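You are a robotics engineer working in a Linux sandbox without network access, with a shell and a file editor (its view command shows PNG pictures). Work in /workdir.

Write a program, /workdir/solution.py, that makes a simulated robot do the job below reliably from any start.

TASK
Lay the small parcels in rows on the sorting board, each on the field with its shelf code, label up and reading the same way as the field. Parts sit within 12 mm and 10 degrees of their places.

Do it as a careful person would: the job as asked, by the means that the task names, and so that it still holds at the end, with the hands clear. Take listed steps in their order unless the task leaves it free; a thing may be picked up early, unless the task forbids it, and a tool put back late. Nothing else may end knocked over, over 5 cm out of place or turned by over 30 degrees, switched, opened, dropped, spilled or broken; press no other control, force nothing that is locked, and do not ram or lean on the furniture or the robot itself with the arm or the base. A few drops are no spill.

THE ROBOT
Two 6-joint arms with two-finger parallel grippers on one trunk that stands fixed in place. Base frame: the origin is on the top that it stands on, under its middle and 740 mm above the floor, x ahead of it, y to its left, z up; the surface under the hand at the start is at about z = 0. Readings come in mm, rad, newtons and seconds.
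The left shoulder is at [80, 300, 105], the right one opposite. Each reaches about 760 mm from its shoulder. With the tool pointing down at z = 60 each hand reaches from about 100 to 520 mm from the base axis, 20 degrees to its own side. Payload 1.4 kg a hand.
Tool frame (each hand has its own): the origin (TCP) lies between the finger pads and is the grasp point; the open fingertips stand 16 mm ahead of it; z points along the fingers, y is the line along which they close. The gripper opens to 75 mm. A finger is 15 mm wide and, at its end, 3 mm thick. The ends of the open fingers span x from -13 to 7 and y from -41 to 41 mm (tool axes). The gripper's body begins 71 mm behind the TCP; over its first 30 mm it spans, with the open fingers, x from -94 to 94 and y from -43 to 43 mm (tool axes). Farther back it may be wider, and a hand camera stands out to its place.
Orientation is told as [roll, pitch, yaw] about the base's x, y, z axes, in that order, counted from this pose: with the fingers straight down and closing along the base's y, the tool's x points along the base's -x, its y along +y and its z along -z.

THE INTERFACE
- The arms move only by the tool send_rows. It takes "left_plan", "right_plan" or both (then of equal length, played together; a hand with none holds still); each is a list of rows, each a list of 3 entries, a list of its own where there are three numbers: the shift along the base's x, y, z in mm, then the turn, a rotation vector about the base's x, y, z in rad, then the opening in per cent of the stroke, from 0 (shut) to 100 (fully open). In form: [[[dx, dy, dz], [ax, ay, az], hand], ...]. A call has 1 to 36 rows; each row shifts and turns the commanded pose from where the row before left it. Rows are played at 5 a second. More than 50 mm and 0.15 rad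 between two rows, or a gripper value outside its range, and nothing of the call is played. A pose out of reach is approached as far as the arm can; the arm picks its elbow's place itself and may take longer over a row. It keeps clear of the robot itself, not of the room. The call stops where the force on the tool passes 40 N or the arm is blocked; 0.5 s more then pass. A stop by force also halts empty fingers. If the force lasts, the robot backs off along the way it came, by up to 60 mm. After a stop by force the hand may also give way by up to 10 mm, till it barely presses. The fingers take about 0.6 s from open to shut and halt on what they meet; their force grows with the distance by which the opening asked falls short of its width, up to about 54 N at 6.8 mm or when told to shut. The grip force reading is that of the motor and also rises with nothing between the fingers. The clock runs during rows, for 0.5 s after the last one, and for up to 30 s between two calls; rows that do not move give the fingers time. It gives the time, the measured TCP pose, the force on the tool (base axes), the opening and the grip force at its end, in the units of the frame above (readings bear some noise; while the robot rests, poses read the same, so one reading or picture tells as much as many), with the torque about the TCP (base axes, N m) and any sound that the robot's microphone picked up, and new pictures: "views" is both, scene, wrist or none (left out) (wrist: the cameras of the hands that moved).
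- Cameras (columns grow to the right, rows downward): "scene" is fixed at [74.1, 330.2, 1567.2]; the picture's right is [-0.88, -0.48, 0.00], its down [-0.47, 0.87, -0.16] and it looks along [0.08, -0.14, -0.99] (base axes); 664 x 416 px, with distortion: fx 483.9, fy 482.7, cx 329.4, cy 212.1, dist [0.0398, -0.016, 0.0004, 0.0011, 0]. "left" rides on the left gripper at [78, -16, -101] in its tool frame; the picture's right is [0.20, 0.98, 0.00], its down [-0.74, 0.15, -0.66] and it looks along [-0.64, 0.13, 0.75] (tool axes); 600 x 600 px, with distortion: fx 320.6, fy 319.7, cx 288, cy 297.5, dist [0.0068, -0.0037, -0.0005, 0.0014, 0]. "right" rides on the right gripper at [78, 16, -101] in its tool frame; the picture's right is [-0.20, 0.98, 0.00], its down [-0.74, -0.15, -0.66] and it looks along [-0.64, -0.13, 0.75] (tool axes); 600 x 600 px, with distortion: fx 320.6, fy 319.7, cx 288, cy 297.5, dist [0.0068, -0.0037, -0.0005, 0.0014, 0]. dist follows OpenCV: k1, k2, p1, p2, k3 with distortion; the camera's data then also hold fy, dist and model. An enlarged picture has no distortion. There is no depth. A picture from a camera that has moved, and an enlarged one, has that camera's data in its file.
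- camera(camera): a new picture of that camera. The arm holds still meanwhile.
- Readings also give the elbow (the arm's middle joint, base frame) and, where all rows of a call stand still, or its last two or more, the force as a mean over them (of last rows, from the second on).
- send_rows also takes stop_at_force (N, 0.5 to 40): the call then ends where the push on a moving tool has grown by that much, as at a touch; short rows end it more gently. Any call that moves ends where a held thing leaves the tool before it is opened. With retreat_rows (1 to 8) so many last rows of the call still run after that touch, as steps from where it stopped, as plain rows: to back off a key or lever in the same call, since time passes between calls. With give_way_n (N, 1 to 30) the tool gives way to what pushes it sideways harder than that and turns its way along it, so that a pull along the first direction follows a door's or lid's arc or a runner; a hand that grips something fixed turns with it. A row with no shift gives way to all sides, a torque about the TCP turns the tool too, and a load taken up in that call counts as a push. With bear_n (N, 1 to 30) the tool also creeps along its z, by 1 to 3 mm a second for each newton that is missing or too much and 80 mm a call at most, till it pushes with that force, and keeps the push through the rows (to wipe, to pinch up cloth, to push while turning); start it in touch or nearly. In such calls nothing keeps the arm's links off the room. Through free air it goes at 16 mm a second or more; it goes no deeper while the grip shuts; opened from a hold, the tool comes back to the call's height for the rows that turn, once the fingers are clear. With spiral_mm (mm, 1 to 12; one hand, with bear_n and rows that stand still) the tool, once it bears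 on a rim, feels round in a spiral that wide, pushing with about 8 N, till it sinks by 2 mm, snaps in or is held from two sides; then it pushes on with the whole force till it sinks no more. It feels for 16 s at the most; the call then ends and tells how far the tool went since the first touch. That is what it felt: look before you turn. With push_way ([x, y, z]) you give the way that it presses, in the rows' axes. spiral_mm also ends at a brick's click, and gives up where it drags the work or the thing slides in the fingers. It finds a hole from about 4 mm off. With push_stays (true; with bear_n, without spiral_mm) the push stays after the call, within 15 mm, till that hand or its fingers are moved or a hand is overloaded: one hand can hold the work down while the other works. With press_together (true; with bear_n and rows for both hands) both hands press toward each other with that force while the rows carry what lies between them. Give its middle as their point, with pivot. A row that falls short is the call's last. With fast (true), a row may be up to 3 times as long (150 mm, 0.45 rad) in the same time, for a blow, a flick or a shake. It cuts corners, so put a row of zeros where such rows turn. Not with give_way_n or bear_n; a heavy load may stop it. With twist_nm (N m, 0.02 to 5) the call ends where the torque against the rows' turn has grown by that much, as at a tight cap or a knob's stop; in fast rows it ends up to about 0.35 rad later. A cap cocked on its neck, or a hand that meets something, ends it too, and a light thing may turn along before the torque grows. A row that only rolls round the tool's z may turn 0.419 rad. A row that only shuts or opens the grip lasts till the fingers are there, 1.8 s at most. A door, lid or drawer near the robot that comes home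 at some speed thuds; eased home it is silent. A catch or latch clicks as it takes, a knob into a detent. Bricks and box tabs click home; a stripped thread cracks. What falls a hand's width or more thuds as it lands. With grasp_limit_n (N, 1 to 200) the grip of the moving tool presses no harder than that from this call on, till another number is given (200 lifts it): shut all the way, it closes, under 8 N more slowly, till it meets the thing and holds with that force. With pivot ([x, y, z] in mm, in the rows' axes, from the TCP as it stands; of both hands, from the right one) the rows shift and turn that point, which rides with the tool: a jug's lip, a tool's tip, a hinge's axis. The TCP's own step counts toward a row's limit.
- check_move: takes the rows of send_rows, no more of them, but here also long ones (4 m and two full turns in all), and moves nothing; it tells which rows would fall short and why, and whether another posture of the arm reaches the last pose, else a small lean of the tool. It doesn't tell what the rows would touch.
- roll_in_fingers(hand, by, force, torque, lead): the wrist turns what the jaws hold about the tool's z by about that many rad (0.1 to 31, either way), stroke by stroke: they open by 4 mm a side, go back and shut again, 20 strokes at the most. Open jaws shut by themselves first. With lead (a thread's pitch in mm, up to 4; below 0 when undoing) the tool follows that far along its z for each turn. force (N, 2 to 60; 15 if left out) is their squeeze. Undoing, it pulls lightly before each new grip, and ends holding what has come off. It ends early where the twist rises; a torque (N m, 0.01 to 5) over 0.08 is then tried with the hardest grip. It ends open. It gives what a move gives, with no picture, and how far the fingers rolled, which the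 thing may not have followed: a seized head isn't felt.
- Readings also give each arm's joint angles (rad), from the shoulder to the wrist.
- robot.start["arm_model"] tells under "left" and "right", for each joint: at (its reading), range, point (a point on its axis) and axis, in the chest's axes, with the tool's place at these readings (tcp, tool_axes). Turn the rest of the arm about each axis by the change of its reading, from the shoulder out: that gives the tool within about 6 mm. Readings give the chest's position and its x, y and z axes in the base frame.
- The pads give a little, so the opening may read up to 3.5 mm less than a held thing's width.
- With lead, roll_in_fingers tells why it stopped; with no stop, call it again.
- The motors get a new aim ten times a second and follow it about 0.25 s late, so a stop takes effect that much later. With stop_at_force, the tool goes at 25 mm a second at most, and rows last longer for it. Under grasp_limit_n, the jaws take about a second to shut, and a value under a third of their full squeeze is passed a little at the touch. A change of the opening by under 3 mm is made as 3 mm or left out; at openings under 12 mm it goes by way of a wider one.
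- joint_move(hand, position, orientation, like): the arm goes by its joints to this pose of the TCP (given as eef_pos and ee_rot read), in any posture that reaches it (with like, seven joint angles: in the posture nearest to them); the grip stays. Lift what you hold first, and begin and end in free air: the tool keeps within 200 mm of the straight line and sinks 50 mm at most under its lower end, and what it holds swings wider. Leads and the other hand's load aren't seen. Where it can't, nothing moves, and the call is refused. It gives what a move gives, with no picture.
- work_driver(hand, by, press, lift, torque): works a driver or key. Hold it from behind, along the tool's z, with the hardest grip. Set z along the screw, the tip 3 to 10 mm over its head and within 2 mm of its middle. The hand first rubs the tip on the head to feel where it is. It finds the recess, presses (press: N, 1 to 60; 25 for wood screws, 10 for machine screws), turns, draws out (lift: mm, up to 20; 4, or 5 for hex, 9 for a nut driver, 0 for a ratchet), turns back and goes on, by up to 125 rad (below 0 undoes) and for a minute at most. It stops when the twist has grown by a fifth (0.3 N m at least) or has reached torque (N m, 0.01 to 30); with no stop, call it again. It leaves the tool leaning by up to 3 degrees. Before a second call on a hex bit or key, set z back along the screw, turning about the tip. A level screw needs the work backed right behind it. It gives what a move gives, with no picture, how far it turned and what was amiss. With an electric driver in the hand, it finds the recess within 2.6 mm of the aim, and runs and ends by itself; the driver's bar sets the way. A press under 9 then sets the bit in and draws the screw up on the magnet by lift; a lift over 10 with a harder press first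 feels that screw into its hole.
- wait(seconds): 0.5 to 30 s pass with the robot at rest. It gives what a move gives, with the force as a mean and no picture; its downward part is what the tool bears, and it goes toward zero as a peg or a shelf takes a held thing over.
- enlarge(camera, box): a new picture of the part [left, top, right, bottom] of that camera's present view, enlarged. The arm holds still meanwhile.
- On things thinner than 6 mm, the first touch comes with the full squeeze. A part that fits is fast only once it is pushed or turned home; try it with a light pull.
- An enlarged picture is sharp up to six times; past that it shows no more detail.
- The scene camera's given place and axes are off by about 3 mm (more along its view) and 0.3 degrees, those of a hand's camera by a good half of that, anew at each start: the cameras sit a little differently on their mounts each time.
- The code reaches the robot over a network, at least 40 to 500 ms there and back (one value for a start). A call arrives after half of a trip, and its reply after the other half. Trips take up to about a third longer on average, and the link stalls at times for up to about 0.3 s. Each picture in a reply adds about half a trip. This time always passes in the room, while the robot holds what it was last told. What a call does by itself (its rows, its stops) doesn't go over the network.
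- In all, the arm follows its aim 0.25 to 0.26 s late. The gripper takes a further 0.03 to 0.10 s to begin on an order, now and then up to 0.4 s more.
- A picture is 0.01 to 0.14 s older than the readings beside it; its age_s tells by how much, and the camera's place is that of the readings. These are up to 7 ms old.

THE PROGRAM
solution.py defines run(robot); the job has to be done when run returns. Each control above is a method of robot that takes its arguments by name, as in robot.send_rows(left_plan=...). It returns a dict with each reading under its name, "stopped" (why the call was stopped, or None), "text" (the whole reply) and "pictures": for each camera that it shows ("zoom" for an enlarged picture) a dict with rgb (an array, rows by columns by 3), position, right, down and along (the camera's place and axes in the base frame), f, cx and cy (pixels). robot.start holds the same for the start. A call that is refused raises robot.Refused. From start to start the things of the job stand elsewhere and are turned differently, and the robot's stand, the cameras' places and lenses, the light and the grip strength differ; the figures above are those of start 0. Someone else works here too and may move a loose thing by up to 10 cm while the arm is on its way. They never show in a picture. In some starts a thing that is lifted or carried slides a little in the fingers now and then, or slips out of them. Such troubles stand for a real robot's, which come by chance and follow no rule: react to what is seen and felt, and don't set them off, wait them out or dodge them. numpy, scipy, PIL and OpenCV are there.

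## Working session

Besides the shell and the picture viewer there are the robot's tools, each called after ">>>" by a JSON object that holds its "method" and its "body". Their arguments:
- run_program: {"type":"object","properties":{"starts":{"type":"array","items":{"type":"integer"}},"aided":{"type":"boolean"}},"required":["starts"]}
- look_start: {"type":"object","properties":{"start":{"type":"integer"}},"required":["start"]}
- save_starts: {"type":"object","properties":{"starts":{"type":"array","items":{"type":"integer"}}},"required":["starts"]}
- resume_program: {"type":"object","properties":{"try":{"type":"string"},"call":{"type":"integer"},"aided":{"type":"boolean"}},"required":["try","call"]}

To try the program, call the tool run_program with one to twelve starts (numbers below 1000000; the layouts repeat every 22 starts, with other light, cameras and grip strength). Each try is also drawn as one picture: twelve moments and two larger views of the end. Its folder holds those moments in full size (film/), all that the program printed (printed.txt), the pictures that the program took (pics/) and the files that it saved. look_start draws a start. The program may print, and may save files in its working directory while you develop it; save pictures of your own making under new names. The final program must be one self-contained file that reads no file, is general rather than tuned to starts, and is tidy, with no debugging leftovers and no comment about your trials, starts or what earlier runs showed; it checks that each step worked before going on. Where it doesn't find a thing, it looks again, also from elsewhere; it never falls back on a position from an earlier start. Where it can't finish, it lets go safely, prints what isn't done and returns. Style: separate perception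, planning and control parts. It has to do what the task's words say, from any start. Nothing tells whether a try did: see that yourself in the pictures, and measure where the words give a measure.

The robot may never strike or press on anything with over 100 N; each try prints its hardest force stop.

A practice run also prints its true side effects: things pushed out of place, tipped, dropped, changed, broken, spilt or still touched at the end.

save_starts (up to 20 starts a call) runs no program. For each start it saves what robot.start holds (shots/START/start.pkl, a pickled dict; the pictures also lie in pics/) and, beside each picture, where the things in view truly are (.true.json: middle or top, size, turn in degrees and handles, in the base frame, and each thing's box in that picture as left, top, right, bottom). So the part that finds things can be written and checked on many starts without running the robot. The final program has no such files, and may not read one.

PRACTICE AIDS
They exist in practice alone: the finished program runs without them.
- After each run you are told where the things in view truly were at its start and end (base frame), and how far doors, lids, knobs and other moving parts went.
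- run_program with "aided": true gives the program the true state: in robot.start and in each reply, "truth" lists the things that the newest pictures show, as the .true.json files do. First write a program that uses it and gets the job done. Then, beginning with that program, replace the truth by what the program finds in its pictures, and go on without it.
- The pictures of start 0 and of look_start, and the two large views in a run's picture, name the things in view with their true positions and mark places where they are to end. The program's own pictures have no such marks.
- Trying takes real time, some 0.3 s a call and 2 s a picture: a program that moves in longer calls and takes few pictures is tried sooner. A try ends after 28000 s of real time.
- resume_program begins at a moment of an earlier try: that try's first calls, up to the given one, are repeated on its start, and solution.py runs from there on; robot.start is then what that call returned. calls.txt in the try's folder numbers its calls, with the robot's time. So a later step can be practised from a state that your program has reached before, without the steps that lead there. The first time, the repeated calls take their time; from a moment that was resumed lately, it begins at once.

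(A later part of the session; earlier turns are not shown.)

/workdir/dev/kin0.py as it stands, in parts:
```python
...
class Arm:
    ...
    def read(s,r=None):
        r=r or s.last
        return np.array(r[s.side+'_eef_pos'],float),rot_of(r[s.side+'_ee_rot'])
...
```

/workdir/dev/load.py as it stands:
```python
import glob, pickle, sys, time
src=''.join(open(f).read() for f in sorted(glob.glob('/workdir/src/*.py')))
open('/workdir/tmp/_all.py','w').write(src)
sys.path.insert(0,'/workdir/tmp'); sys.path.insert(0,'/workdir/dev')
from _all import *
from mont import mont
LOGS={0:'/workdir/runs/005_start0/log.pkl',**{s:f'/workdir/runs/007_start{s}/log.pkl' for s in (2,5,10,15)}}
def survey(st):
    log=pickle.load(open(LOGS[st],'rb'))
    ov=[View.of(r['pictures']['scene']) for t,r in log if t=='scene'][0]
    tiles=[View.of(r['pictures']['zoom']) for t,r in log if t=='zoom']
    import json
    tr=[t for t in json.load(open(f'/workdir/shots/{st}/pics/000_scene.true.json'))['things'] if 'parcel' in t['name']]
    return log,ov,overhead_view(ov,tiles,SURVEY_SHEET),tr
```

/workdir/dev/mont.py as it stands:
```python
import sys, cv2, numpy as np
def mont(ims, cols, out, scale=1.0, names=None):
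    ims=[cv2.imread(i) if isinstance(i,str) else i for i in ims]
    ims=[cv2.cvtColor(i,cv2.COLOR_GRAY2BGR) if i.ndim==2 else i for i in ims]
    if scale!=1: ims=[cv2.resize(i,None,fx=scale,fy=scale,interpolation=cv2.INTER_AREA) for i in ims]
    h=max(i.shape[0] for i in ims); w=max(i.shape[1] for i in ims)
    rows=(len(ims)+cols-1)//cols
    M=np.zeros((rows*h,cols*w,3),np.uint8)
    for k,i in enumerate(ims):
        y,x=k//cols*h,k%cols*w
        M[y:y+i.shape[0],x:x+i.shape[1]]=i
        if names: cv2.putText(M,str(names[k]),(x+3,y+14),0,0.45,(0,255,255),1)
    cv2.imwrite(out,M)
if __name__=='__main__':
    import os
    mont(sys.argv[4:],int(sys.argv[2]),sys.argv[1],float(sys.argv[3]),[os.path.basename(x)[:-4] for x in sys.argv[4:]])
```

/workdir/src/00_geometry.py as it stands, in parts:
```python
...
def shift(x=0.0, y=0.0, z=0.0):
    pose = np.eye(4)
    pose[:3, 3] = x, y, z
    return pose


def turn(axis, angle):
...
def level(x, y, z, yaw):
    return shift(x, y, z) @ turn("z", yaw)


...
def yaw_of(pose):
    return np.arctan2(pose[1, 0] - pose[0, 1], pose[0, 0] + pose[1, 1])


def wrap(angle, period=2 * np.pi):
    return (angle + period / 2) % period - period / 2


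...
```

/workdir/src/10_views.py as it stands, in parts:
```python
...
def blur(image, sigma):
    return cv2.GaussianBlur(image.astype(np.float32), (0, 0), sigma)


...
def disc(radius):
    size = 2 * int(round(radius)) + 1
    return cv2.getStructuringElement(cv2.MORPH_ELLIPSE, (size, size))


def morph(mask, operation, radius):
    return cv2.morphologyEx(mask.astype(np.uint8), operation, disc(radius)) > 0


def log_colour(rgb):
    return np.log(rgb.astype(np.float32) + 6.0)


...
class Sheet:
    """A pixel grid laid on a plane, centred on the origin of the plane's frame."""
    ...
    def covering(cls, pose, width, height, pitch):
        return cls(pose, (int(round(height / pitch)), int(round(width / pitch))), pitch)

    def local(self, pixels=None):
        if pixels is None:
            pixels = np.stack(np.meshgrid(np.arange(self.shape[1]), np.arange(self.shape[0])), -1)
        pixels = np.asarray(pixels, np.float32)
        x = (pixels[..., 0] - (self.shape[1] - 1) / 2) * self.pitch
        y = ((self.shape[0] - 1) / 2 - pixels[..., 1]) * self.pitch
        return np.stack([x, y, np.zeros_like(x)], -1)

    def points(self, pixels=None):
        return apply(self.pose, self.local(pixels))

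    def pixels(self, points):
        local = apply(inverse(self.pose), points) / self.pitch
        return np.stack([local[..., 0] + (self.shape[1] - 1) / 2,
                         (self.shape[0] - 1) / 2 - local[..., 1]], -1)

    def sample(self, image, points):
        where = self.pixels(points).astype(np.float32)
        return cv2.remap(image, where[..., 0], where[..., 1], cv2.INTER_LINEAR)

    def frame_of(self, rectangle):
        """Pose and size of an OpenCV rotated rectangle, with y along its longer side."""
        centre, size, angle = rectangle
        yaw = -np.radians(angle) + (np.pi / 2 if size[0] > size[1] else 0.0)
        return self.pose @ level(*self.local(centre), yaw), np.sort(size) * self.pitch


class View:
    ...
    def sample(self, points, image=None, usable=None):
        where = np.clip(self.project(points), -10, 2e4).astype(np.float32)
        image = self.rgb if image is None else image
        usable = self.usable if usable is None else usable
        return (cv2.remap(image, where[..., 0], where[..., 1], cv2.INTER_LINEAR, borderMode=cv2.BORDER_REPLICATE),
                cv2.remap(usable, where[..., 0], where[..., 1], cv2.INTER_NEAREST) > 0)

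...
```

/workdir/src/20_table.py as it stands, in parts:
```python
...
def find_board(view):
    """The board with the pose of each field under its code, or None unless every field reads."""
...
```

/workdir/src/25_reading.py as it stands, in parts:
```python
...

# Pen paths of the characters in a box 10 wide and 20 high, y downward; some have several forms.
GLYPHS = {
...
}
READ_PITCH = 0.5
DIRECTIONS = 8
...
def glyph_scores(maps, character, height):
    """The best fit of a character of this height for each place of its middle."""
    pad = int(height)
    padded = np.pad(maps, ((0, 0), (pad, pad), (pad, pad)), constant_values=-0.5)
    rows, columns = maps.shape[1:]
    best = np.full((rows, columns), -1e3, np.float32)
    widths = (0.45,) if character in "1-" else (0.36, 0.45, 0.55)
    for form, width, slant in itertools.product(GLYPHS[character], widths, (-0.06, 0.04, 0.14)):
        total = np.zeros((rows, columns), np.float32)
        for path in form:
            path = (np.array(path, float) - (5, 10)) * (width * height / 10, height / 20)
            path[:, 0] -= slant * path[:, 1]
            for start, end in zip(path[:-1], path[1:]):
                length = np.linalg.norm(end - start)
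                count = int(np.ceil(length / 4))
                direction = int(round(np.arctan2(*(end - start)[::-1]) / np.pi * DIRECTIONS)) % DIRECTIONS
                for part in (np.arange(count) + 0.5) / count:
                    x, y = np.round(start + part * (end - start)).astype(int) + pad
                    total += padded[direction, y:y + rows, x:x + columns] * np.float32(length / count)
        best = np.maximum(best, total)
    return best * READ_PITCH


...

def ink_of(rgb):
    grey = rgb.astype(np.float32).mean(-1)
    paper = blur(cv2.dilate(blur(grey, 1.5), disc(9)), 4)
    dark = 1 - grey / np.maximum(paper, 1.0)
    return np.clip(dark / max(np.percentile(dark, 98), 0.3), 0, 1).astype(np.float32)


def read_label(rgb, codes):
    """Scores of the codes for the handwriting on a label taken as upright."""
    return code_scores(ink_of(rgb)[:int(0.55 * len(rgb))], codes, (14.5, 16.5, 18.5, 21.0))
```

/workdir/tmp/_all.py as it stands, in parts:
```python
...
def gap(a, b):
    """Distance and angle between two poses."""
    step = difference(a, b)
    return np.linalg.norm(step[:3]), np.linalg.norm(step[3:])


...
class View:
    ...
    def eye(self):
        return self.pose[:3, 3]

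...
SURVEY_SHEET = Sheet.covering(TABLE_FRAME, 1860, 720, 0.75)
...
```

View /workdir/tmp/a.png

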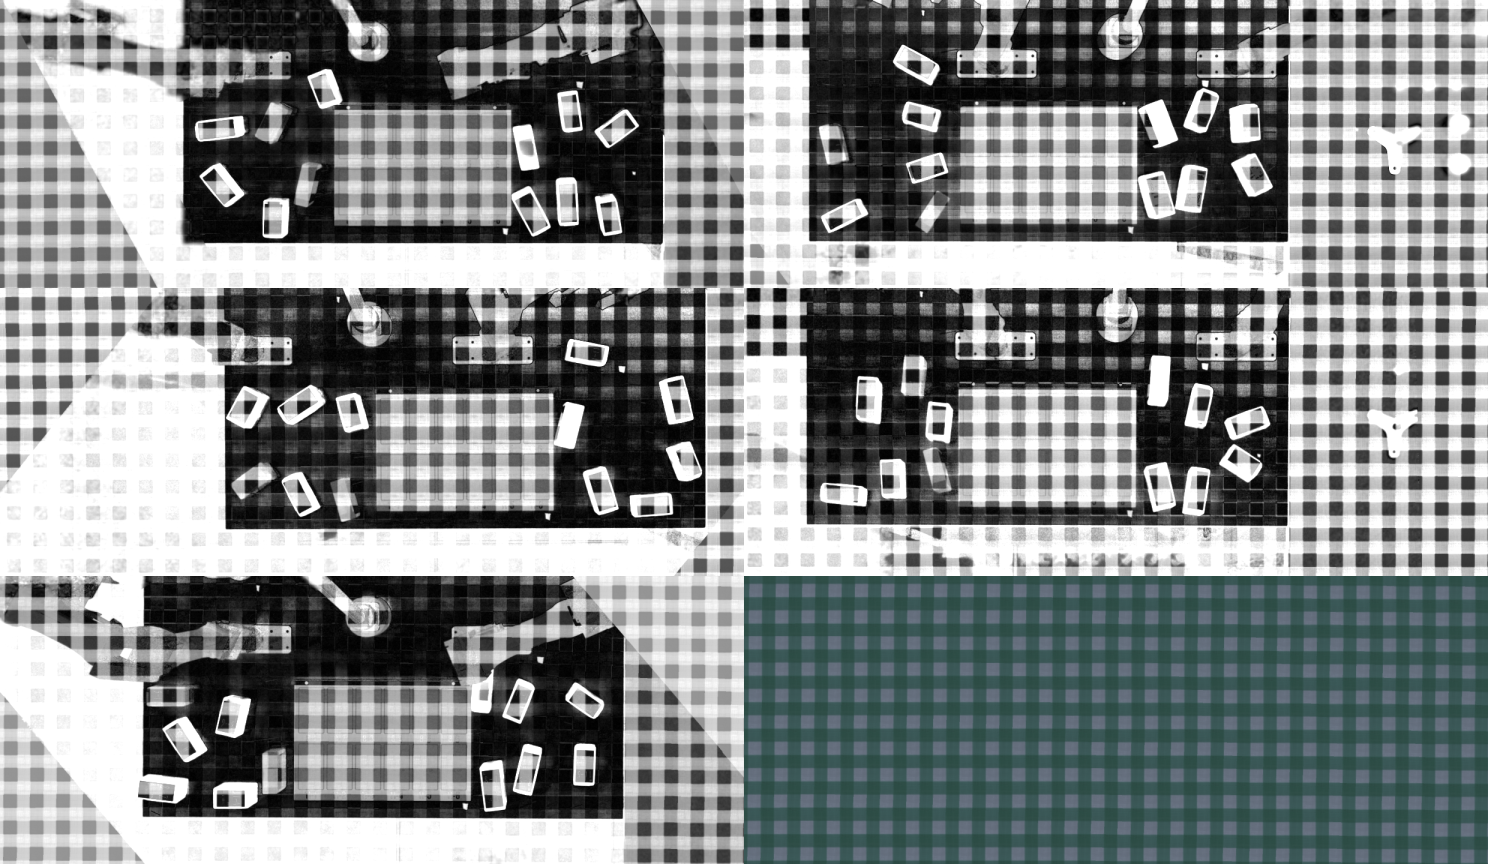

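View /workdir/tmp/b.png

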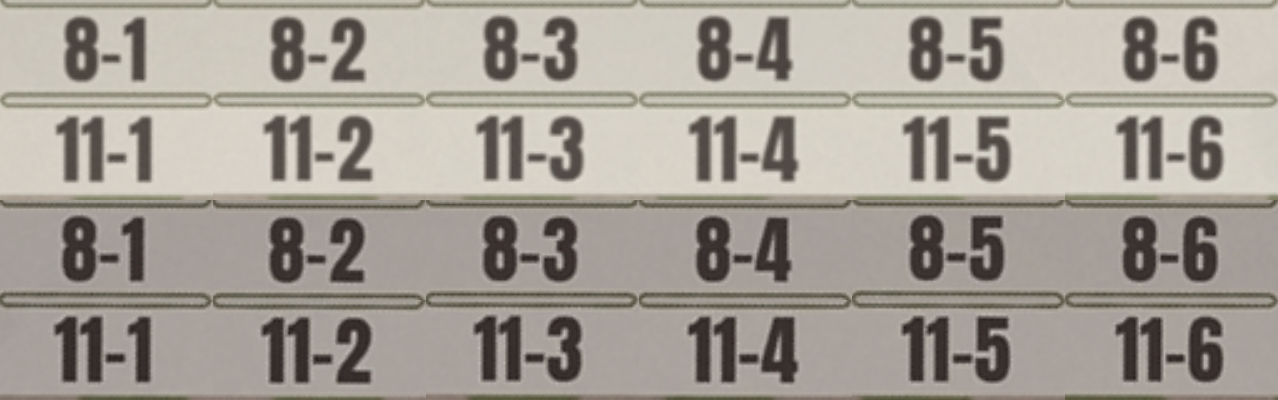

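```bash
cd /workdir/src; python3 - <<'EOF'
s=open('25_reading.py').read()
a=s.index('# Pen paths'); b=s.index('READ_PITCH')
s=s[:a]+'''# Pen paths of the characters in a box 10 wide and 20 high, y downward, as written and as printed.
WRITTEN = {
    "0": [(5, 0), (1, 3), (0, 10), (1, 17), (5, 20), (9, 17), (10, 10), (9, 3), (5, 0)],
    "1": [(5, 0), (5, 20)],
    "2": [(0, 4), (2, 1), (5, 0), (8, 2), (9, 6), (5, 13), (0, 20), (10, 20)],
    "3": [(0, 2), (4, 0), (8, 2), (8, 6), (3, 9), (8, 11), (10, 15), (7, 19), (3, 20), (0, 18)],
    "4": [(10, 13), (0, 13), (7.5, 0), (7.5, 20)],
    "5": [(9, 0), (2, 0), (1, 8.5), (5, 7.5), (9, 10), (10, 15), (7, 19), (3, 20), (0, 18)],
    "6": [(8, 0), (4, 2), (1, 8), (0, 14), (2, 19), (5, 20), (9, 18), (10, 13), (6, 10), (3, 11), (1, 13)],
    "7": [(0, 0), (10, 0), (4, 20)],
    "8": [(5, 0), (1, 2), (1, 6), (5, 9.5), (9, 13), (9, 18), (5, 20), (1, 18), (1, 13), (5, 9.5),
          (9, 6), (9, 2), (5, 0)],
    "9": [(9, 7), (5, 10), (1, 8), (0, 4), (4, 0), (8, 1), (10, 5), (8, 14), (5, 20)],
    "-": [(1, 11), (9, 11)],
}
PRINTED = {
    "0": [(3, 0), (0, 2), (0, 18), (3, 20), (7, 20), (10, 18), (10, 2), (7, 0), (3, 0)],
    "1": [(0, 3), (8, 0), (8, 20), (10, 20), (10, 0)],
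    "2": [(0, 5), (0, 2), (3, 0), (7, 0), (10, 2), (10, 6), (1, 16), (0, 20), (10, 20)],
    "3": [(0, 4), (0, 2), (3, 0), (7, 0), (10, 2), (10, 6), (5, 9), (10, 12), (10, 18), (7, 20), (3, 20),
          (0, 18), (0, 15)],
    "4": [(10, 15), (0, 15), (4, 0), (8, 0), (8, 20)],
    "5": [(9, 0), (0, 0), (0, 9), (4, 7), (8, 7), (10, 9), (10, 18), (7, 20), (3, 20), (0, 18), (0, 15)],
    "6": [(10, 3), (7, 0), (3, 0), (0, 2), (0, 18), (3, 20), (7, 20), (10, 18), (10, 11), (7, 9), (0, 9.5)],
    "7": [(0, 0), (10, 0), (10, 3), (4, 13), (3, 20)],
    "8": [(3, 0), (0, 2), (0, 6), (5, 9), (10, 12), (10, 18), (7, 20), (3, 20), (0, 18), (0, 12), (5, 9),
          (10, 6), (10, 2), (7, 0), (3, 0)],
    "9": [(0, 17), (3, 20), (7, 20), (10, 18), (10, 2), (7, 0), (3, 0), (0, 2), (0, 9), (3, 11), (10, 10.5)],
}
'''+s[b:]
a=s.index('    for form, width, slant'); b=s.index('        best = np.maximum(best, total)')
s=s[:a]+'''    for width, slant in itertools.product(widths, (-0.06, 0.04, 0.14)):
        path = (np.array(WRITTEN[character], float) - (5, 10)) * (width * height / 10, height / 20)
        path[:, 0] -= slant * path[:, 1]
        total = np.zeros((rows, columns), np.float32)
        for start, end in zip(path[:-1], path[1:]):
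            length = np.linalg.norm(end - start)
            count = int(np.ceil(length / 4))
            direction = int(round(np.arctan2(*(end - start)[::-1]) / np.pi * DIRECTIONS)) % DIRECTIONS
            for part in (np.arange(count) + 0.5) / count:
                x, y = np.round(start + part * (end - start)).astype(int) + pad
                total += padded[direction, y:y + rows, x:x + columns] * np.float32(length / count)
'''+s[b:]
s+='''def printed_digits(view, pose):
    """For each tall character printed at this place, from left to right, its likeness to the ten digits."""
    sheet = Sheet.covering(pose, 46, 23, 0.25)
    ink = ink_of(view.sample(sheet.points())[0], 24)
    count, parts, stats, _ = cv2.connectedComponentsWithStats(morph(ink > 0.55, cv2.MORPH_ERODE, 3).astype(np.uint8))
    forms = []
    for path in PRINTED.values():
        form = np.zeros((100, 50), np.uint8)
        cv2.polylines(form, [np.round(np.array(path) * (3, 4.2) + (10, 8)).astype(np.int32)], False, 1, 17)
        forms.append(blur(form, 2).ravel())
    digits = []
    for x, y, width, height, _ in sorted(stats[1:].tolist()):
        if height * sheet.pitch > 12:
            crop = ink[max(y - 3, 0):y + height + 3, max(x - 3, 0):x + width + 3]
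            digits.append(np.corrcoef(cv2.resize(crop, (50, 100)).ravel(), forms)[0, 1:])
    return digits


def read_row(view, poses):
    """The codes of a row of fields, which share a shelf number, and how well they read."""
    strips = [printed_digits(view, pose) for pose in poses]
    if len({len(strip) for strip in strips}) > 1 or len(strips[0]) < 2 or len(strips) > 10:
        return [], 0.0
    strips = np.nan_to_num(np.array(strips))
    shelf = strips[:, :-1].mean(0)
    index, places = linear_sum_assignment(-strips[:, -1])
    codes = ["".join(map(str, shelf.argmax(1))) + f"-{place}" for place in places]
    return codes, float(shelf.max(1).mean() + strips[index, -1, places].mean())


'''
s=s.replace('''def ink_of(rgb):
    grey = rgb.astype(np.float32).mean(-1)
    paper = blur(cv2.dilate(blur(grey, 1.5), disc(9)), 4)''','''def ink_of(rgb, reach):
    """Darkness from 0 to 1 against the paper found within so many pixels."""
    grey = rgb.astype(np.float32).mean(-1)
    paper = blur(cv2.dilate(blur(grey, 1.5), disc(reach)), reach / 2)''').replace('ink_of(rgb)[','ink_of(rgb, 9)[')
s=s.replace("    count, parts, stats, _ = cv2.connectedComponentsWithStats(morph(ink > 0.55, cv2.MORPH_ERODE, 3).astype(np.uint8))","    stats = cv2.connectedComponentsWithStats(morph(ink > 0.55, cv2.MORPH_ERODE, 3).astype(np.uint8))[2]")
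open('25_reading.py','w').write(s)
EOF
cat > 30_labels.py <<'EOF'
# ======================================================================================
# Perception: labels
# ======================================================================================

LABEL_SHARE = 0.82


def paperness(rgb):
    """Log brightness that is high only for white."""
    return log_colour(rgb.min(-1))


def sharpen_label(view, pose, size):
    """Fits a rough label rectangle to the paper's edges. Returns its pose, size and weakest edge."""
    for reach in (4.0, 2.0):
        edges, slopes, strengths = [], [], []
        for quarter in range(4):
            half, length = size[(quarter + 1) % 2] / 2, size[quarter % 2]
            frame = pose @ turn("z", quarter * np.pi / 2) @ shift(y=half)
            sheet = Sheet.covering(frame, length - 5, 2 * reach + 3, 0.25)
            rgb, seen = view.sample(sheet.points())
            if seen.mean() < 0.7:
                return pose, size, 0.0
            rise = np.gradient(cv2.GaussianBlur(paperness(rgb), (0, 0), 4, sigmaY=1.5), axis=0) / sheet.pitch
            rise = np.clip(rise, -0.05, 0.25) * seen
            columns = np.arange(sheet.shape[1]) - (sheet.shape[1] - 1) / 2
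            rows = np.arange(6, sheet.shape[0] - 6)
            tilts = np.linspace(-0.06, 0.06, 25)
            where = np.round(rows[None, :, None] + tilts[:, None, None] * columns[::4]).astype(int)
            votes = blur(rise[np.clip(where, 0, sheet.shape[0] - 1), np.arange(sheet.shape[1])[::4]].mean(-1), 1.5)
            tilt, row = np.unravel_index(votes.argmax(), votes.shape)
            edges.append(half + sheet.local((0, rows[row]))[1])
            slopes.append(-tilts[tilt])
            strengths.append(votes.max())
        top, left, bottom, right = edges
        pose = pose @ level((right - left) / 2, (top - bottom) / 2, 0, np.average(slopes, weights=np.tile(size, 2) ** 2))
        size = np.array([left + right, top + bottom])
    return pose, size, min(strengths)


def find_labels(view, sheet, usable=None):
    """Poses and sizes of the white, printed rectangles in the sheet's plane; which end is up is open."""
    rgb, seen = view.sample(sheet.points().astype(np.float32), usable=usable)
    if not seen.any():
        return []
    paper = paperness(blur(rgb, 0.6)) * seen
    closed = cv2.morphologyEx(paper, cv2.MORPH_CLOSE, disc(1))
    inked = cv2.morphologyEx(paper, cv2.MORPH_BLACKHAT, disc(3 / sheet.pitch)) > 0.35
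    rough = []
    for threshold in np.arange(np.percentile(paper[seen], 40), paper.max(), 0.035):
        white = morph(closed > threshold, cv2.MORPH_OPEN, 1).astype(np.uint8)
        for contour in cv2.findContours(white, cv2.RETR_CCOMP, cv2.CHAIN_APPROX_SIMPLE)[0]:
            area = cv2.contourArea(contour) * sheet.pitch ** 2
            if not 1300 < area < 6500:
                continue
            pose, size = sheet.frame_of(cv2.minAreaRect(contour))
            if not (28 < size[0] < 58 and 56 < size[1] < 112 and area > 0.75 * size.prod()):
                continue
            inside = Sheet.covering(pose, *(size - 5), 1.0).points()
            if 0.06 < sheet.sample(inked.astype(np.float32), inside).mean() < 0.4:
                rough.append((area / size.prod(), pose, size))
    labels = []
    for _, pose, size in sorted(rough, key=lambda item: -item[0]):
        if all(gap(pose, other)[0] > 25 for other, _ in labels):
            pose, size, strength = sharpen_label(view, pose, size)
            if strength > 0.03 and 1.45 < size[1] / size[0] < 2.6:
                labels.append((pose, size))
    return labels


def label_scores(view, pose, size, codes):
    """Turns the label's pose upright by what reads best, and gives the scores of the codes."""
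    readings = []
    for upright in (pose, pose @ turn("z", np.pi)):
        rgb, _ = view.sample(Sheet.covering(upright, *(size - 1), READ_PITCH).points())
        readings.append((upright, read_label(rgb, codes)))
    return max(readings, key=lambda reading: max(reading[1].values()))


EOF
cd /workdir; python3 - <<'EOF'
import sys; sys.path.insert(0,'/workdir/dev')
from load import *
CODES=[f'{a}-{b}' for a in (8,11) for b in range(1,7)]
for st in (0,2,5,10,15):
    log,ov,top,tr=survey(st); t0=time.time()
    b=find_board(top); t1=time.time()
    print(st,list(b.fields),b.plate.size.round(1),b.plate.pose[:3,3].round(1),np.degrees(yaw_of(b.plate.pose)).round(2),round(t1-t0,2))
    if st==0:
        for c,p in b.fields.items():
            d=printed_digits(top,p@shift(y=-69)); print(c,[(int(x.argmax()),round(x.max(),2),round(np.sort(x)[-2],2)) for x in d])
    sh=Sheet(shift(z=42)@SURVEY_SHEET.pose,SURVEY_SHEET.shape,.75)
    L=find_labels(top,sh); t2=time.time(); print(len(L),round(t2-t1,2))
    for p,s in L:
        k=np.argmin([np.linalg.norm(np.array(t['centre'][:2])-p[:2,3]) for t in tr]); t=tr[k]
        up,sc=label_scores(top,p,s,CODES)
        o=sorted(sc,key=sc.get)[::-1]
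        rgb,_=top.sample(Sheet.covering(up@turn('z',np.pi),*(s-1),.5).points()); inv=max(read_label(rgb,CODES).values())
        f=(top.eye[2]-t['size'][2])/(top.eye[2]-42)
        c=top.eye+(up[:3,3]-top.eye)*f
        print('  ',CODES[k],o[0],round(sc[o[0]]),o[1],round(sc[o[1]]),'inv',round(inv),'dxy',(c[:2]-t['centre'][:2]).round(1),'dyaw',round(np.degrees(wrap(yaw_of(up)-np.radians(t['yaw']))),1),(s*f/t['size'][:2]).round(3))
    print(time.time()-t2)
EOF
```

```text
0 ['11-1', '11-2', '11-3', '11-4', '11-5', '11-6', '8-1', '8-2', '8-3', '8-4', '8-5', '8-6'] [437.6 286.8   3. ] [318.8 127.5   3. ] 89.96 0.36
11-1 [(1, np.float64(0.84), np.float64(0.42)), (1, np.float64(0.83), np.float64(0.42)), (1, np.float64(0.85), np.float64(0.41))]
11-2 [(1, np.float64(0.82), np.float64(0.43)), (1, np.float64(0.85), np.float64(0.42)), (2, np.float64(0.9), np.float64(0.46))]
11-3 [(1, np.float64(0.86), np.float64(0.41)), (1, np.float64(0.89), np.float64(0.42)), (3, np.float64(0.93), np.float64(0.64))]
11-4 [(1, np.float64(0.82), np.float64(0.44)), (1, np.float64(0.84), np.float64(0.43)), (4, np.float64(0.83), np.float64(0.37))]
11-5 [(1, np.float64(0.84), np.float64(0.43)), (1, np.float64(0.87), np.float64(0.42)), (5, np.float64(0.91), np.float64(0.51))]
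11-6 [(1, np.float64(0.86), np.float64(0.43)), (1, np.float64(0.85), np.float64(0.42)), (6, np.float64(0.95), np.float64(0.7))]
8-1 [(8, np.float64(0.9), np.float64(0.79)), (1, np.float64(0.82), np.float64(0.43))]
8-2 [(8, np.float64(0.89), np.float64(0.79)), (2, np.float64(0.9), np.float64(0.47))]
8-3 [(8, np.float64(0.9), np.float64(0.78)), (3, np.float64(0.94), np.float64(0.65))]
8-4 [(8, np.float64(0.89), np.float64(0.78)), (4, np.float64(0.84), np.float64(0.35))]
8-5 [(8, np.float64(0.9), np.float64(0.78)), (5, np.float64(0.92), np.float64(0.5))]
8-6 [(8, np.float64(0.89), np.float64(0.78)), (6, np.float64(0.94), np.float64(0.69))]
10 0.64
   11-5 11-5 31 11-6 27 inv 1 dxy [ 3.8 -2.5] dyaw 0.4 [0.822 0.818]
   8-5 8-5 39 8-3 34 inv 3 dxy [ 3.3 -2.5] dyaw 0.1 [0.808 0.845]
   11-3 11-3 34 11-1 28 inv -7 dxy [ 3.4 -2.1] dyaw -0.3 [0.81  0.834]
   8-1 8-1 32 8-4 30 inv 5 dxy [ 2.3 -0.7] dyaw 0.2 [0.906 0.842]
   8-3 8-3 32 8-2 26 inv -2 dxy [ 3.7 -2.7] dyaw -0.3 [0.796 0.803]
   11-4 11-4 38 11-1 32 inv -2 dxy [ 3.6 -1.9] dyaw -0.1 [0.816 0.798]
   8-6 8-6 42 11-6 36 inv -2 dxy [ 0.1 -2.8] dyaw 0.4 [0.823 0.879]
   8-2 8-2 38 11-2 36 inv -4 dxy [ 2.7 -1.8] dyaw -0.2 [0.833 0.835]
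   11-1 11-1 27 11-4 24 inv 3 dxy [ 3.  -2.2] dyaw -0.0 [0.801 0.819]
   11-6 11-6 34 11-1 33 inv -2 dxy [ 5.8 -3.5] dyaw 0.1 [0.796 0.878]
2.2439513206481934
2 ['11-1', '11-2', '11-3', '11-4', '11-5', '11-6', '8-1', '8-2', '8-3', '8-4', '8-5', '8-6'] [437.1 287.1   3. ] [ 314.5 -168.3    3. ] 89.92 0.3
10 0.56
   11-3 11-3 33 11-1 29 inv -6 dxy [-1.1  2. ] dyaw -0.3 [0.805 0.831]
   11-4 11-4 37 11-1 32 inv -3 dxy [-0.8  2.6] dyaw 0.4 [0.82  0.795]
   8-3 8-3 30 11-3 25 inv -3 dxy [-0.   1.2] dyaw 0.0 [0.803 0.805]
   8-5 8-5 38 8-3 34 inv 2 dxy [-0.   0.6] dyaw 0.4 [0.807 0.845]
   8-2 8-2 37 11-2 36 inv 1 dxy [0.7 1.3] dyaw 0.5 [0.869 0.835]
   11-1 11-1 28 11-4 25 inv 2 dxy [ 3.3 -0. ] dyaw -0.1 [0.809 0.887]
   11-5 11-5 30 11-6 26 inv 8 dxy [ 0.4 -0.7] dyaw 1.3 [0.868 0.819]
   8-6 8-6 41 11-6 33 inv -2 dxy [ 0.1 -0.5] dyaw -0.0 [0.826 0.875]
   8-1 8-1 30 11-1 30 inv -1 dxy [0.5 0.3] dyaw -0.9 [0.858 0.841]
   11-6 11-6 35 11-1 33 inv -3 dxy [2.8 3.8] dyaw -0.7 [0.793 0.9  ]
2.2796742916107178
5 ['11-1', '11-2', '11-3', '11-4', '11-5', '11-6', '8-1', '8-2', '8-3', '8-4', '8-5', '8-6'] [438.5 287.8   3. ] [311.6 232.5   3. ] 90.22 0.3
10 0.59
   8-5 8-5 40 8-3 34 inv 2 dxy [-5.7  3.4] dyaw 0.2 [0.809 0.845]
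   8-1 8-1 32 8-4 30 inv 0 dxy [-4.2  3.7] dyaw 0.1 [0.821 0.838]
   11-3 11-3 33 11-1 29 inv -6 dxy [-2.   3.1] dyaw -0.2 [0.795 0.83 ]
   8-2 8-2 38 11-2 37 inv -4 dxy [-2.4  1.2] dyaw 0.4 [0.823 0.835]
   11-4 11-4 39 11-1 33 inv -2 dxy [-2.6  2. ] dyaw -0.3 [0.811 0.798]
   11-5 11-5 31 11-6 27 inv -1 dxy [-4.4  4.1] dyaw 0.4 [0.817 0.817]
   11-1 11-1 28 11-4 25 inv 4 dxy [-4.1  2.1] dyaw 0.7 [0.837 0.821]
   8-3 8-3 33 11-3 27 inv -2 dxy [-5.4  4. ] dyaw -0.1 [0.793 0.802]
   8-6 8-6 43 8-4 36 inv 4 dxy [-0.7  2.8] dyaw 0.8 [0.868 0.81 ]
   11-6 11-6 35 11-1 33 inv -3 dxy [-1.4  2.4] dyaw 0.3 [0.793 0.809]
2.052280902862549
10 ['11-1', '11-2', '11-3', '11-4', '11-5', '11-6', '8-1', '8-2', '8-3', '8-4', '8-5', '8-6'] [438.9 289.1   3. ] [ 301.8 -171.5    3. ] 89.79 0.27
10 0.48
   8-5 8-5 38 8-6 33 inv 1 dxy [-11.   -1.4] dyaw -0.1 [0.808 0.847]
   8-1 8-1 31 8-4 29 inv 2 dxy [-11.   -1.1] dyaw -0.3 [0.821 0.843]
   11-3 11-3 34 11-1 29 inv -7 dxy [-13.8  -3.7] dyaw -0.4 [0.806 0.834]
   8-3 8-3 31 11-3 26 inv 10 dxy [-9.7 -0.9] dyaw -0.8 [0.838 0.808]
   8-6 8-6 42 11-6 35 inv -1 dxy [-13.1  -3.3] dyaw 0.4 [0.826 0.814]
   11-5 11-5 31 11-6 26 inv -1 dxy [-10.7   0. ] dyaw -0.2 [0.818 0.821]
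   8-2 8-2 37 11-2 36 inv -3 dxy [-11.5  -2.5] dyaw -0.4 [0.828 0.897]
   11-4 11-4 37 11-1 32 inv -3 dxy [-10.7  -2.5] dyaw 0.0 [0.817 0.875]
   11-1 11-1 28 11-4 25 inv 2 dxy [-8.2 -0.8] dyaw -0.2 [0.804 0.893]
   11-6 11-6 34 11-1 33 inv -1 dxy [-12.1  -4.1] dyaw 0.5 [0.881 0.887]
2.2194314002990723
15 ['11-1', '11-2', '11-3', '11-4', '11-5', '11-6', '8-1', '8-2', '8-3', '8-4', '8-5', '8-6'] [437.6 287.7   3. ] [315.5  27.4   3. ] 89.74 0.34
10 0.6
   11-4 11-4 37 11-1 32 inv -1 dxy [-1.9 -3.1] dyaw -0.9 [0.847 0.799]
   8-3 8-3 34 11-3 27 inv -1 dxy [ 1.6 -1.1] dyaw -0.7 [0.797 0.802]
   8-5 8-5 40 8-6 34 inv 2 dxy [ 1.1 -2.5] dyaw -0.3 [0.807 0.845]
   8-1 8-1 32 8-4 30 inv -1 dxy [ 0.6 -2.3] dyaw -0.3 [0.823 0.84 ]
   8-2 8-2 38 11-2 37 inv -4 dxy [-2.1 -3.4] dyaw 0.0 [0.817 0.838]
   11-1 11-1 28 11-4 25 inv 3 dxy [ 1.2 -1.5] dyaw -0.5 [0.803 0.819]
   11-5 11-5 31 11-6 27 inv 0 dxy [ 1.9 -2.4] dyaw -0.0 [0.82  0.818]
   8-6 8-6 43 8-4 36 inv -1 dxy [-1.6 -2.7] dyaw 0.1 [0.817 0.811]
   11-6 11-6 35 11-1 33 inv -3 dxy [-2.3  1.8] dyaw 0.3 [0.797 0.898]
   11-3 11-3 34 11-1 29 inv 13 dxy [-2.8 -1.9] dyaw -1.7 [0.834 0.832]
2.286526679992676
```

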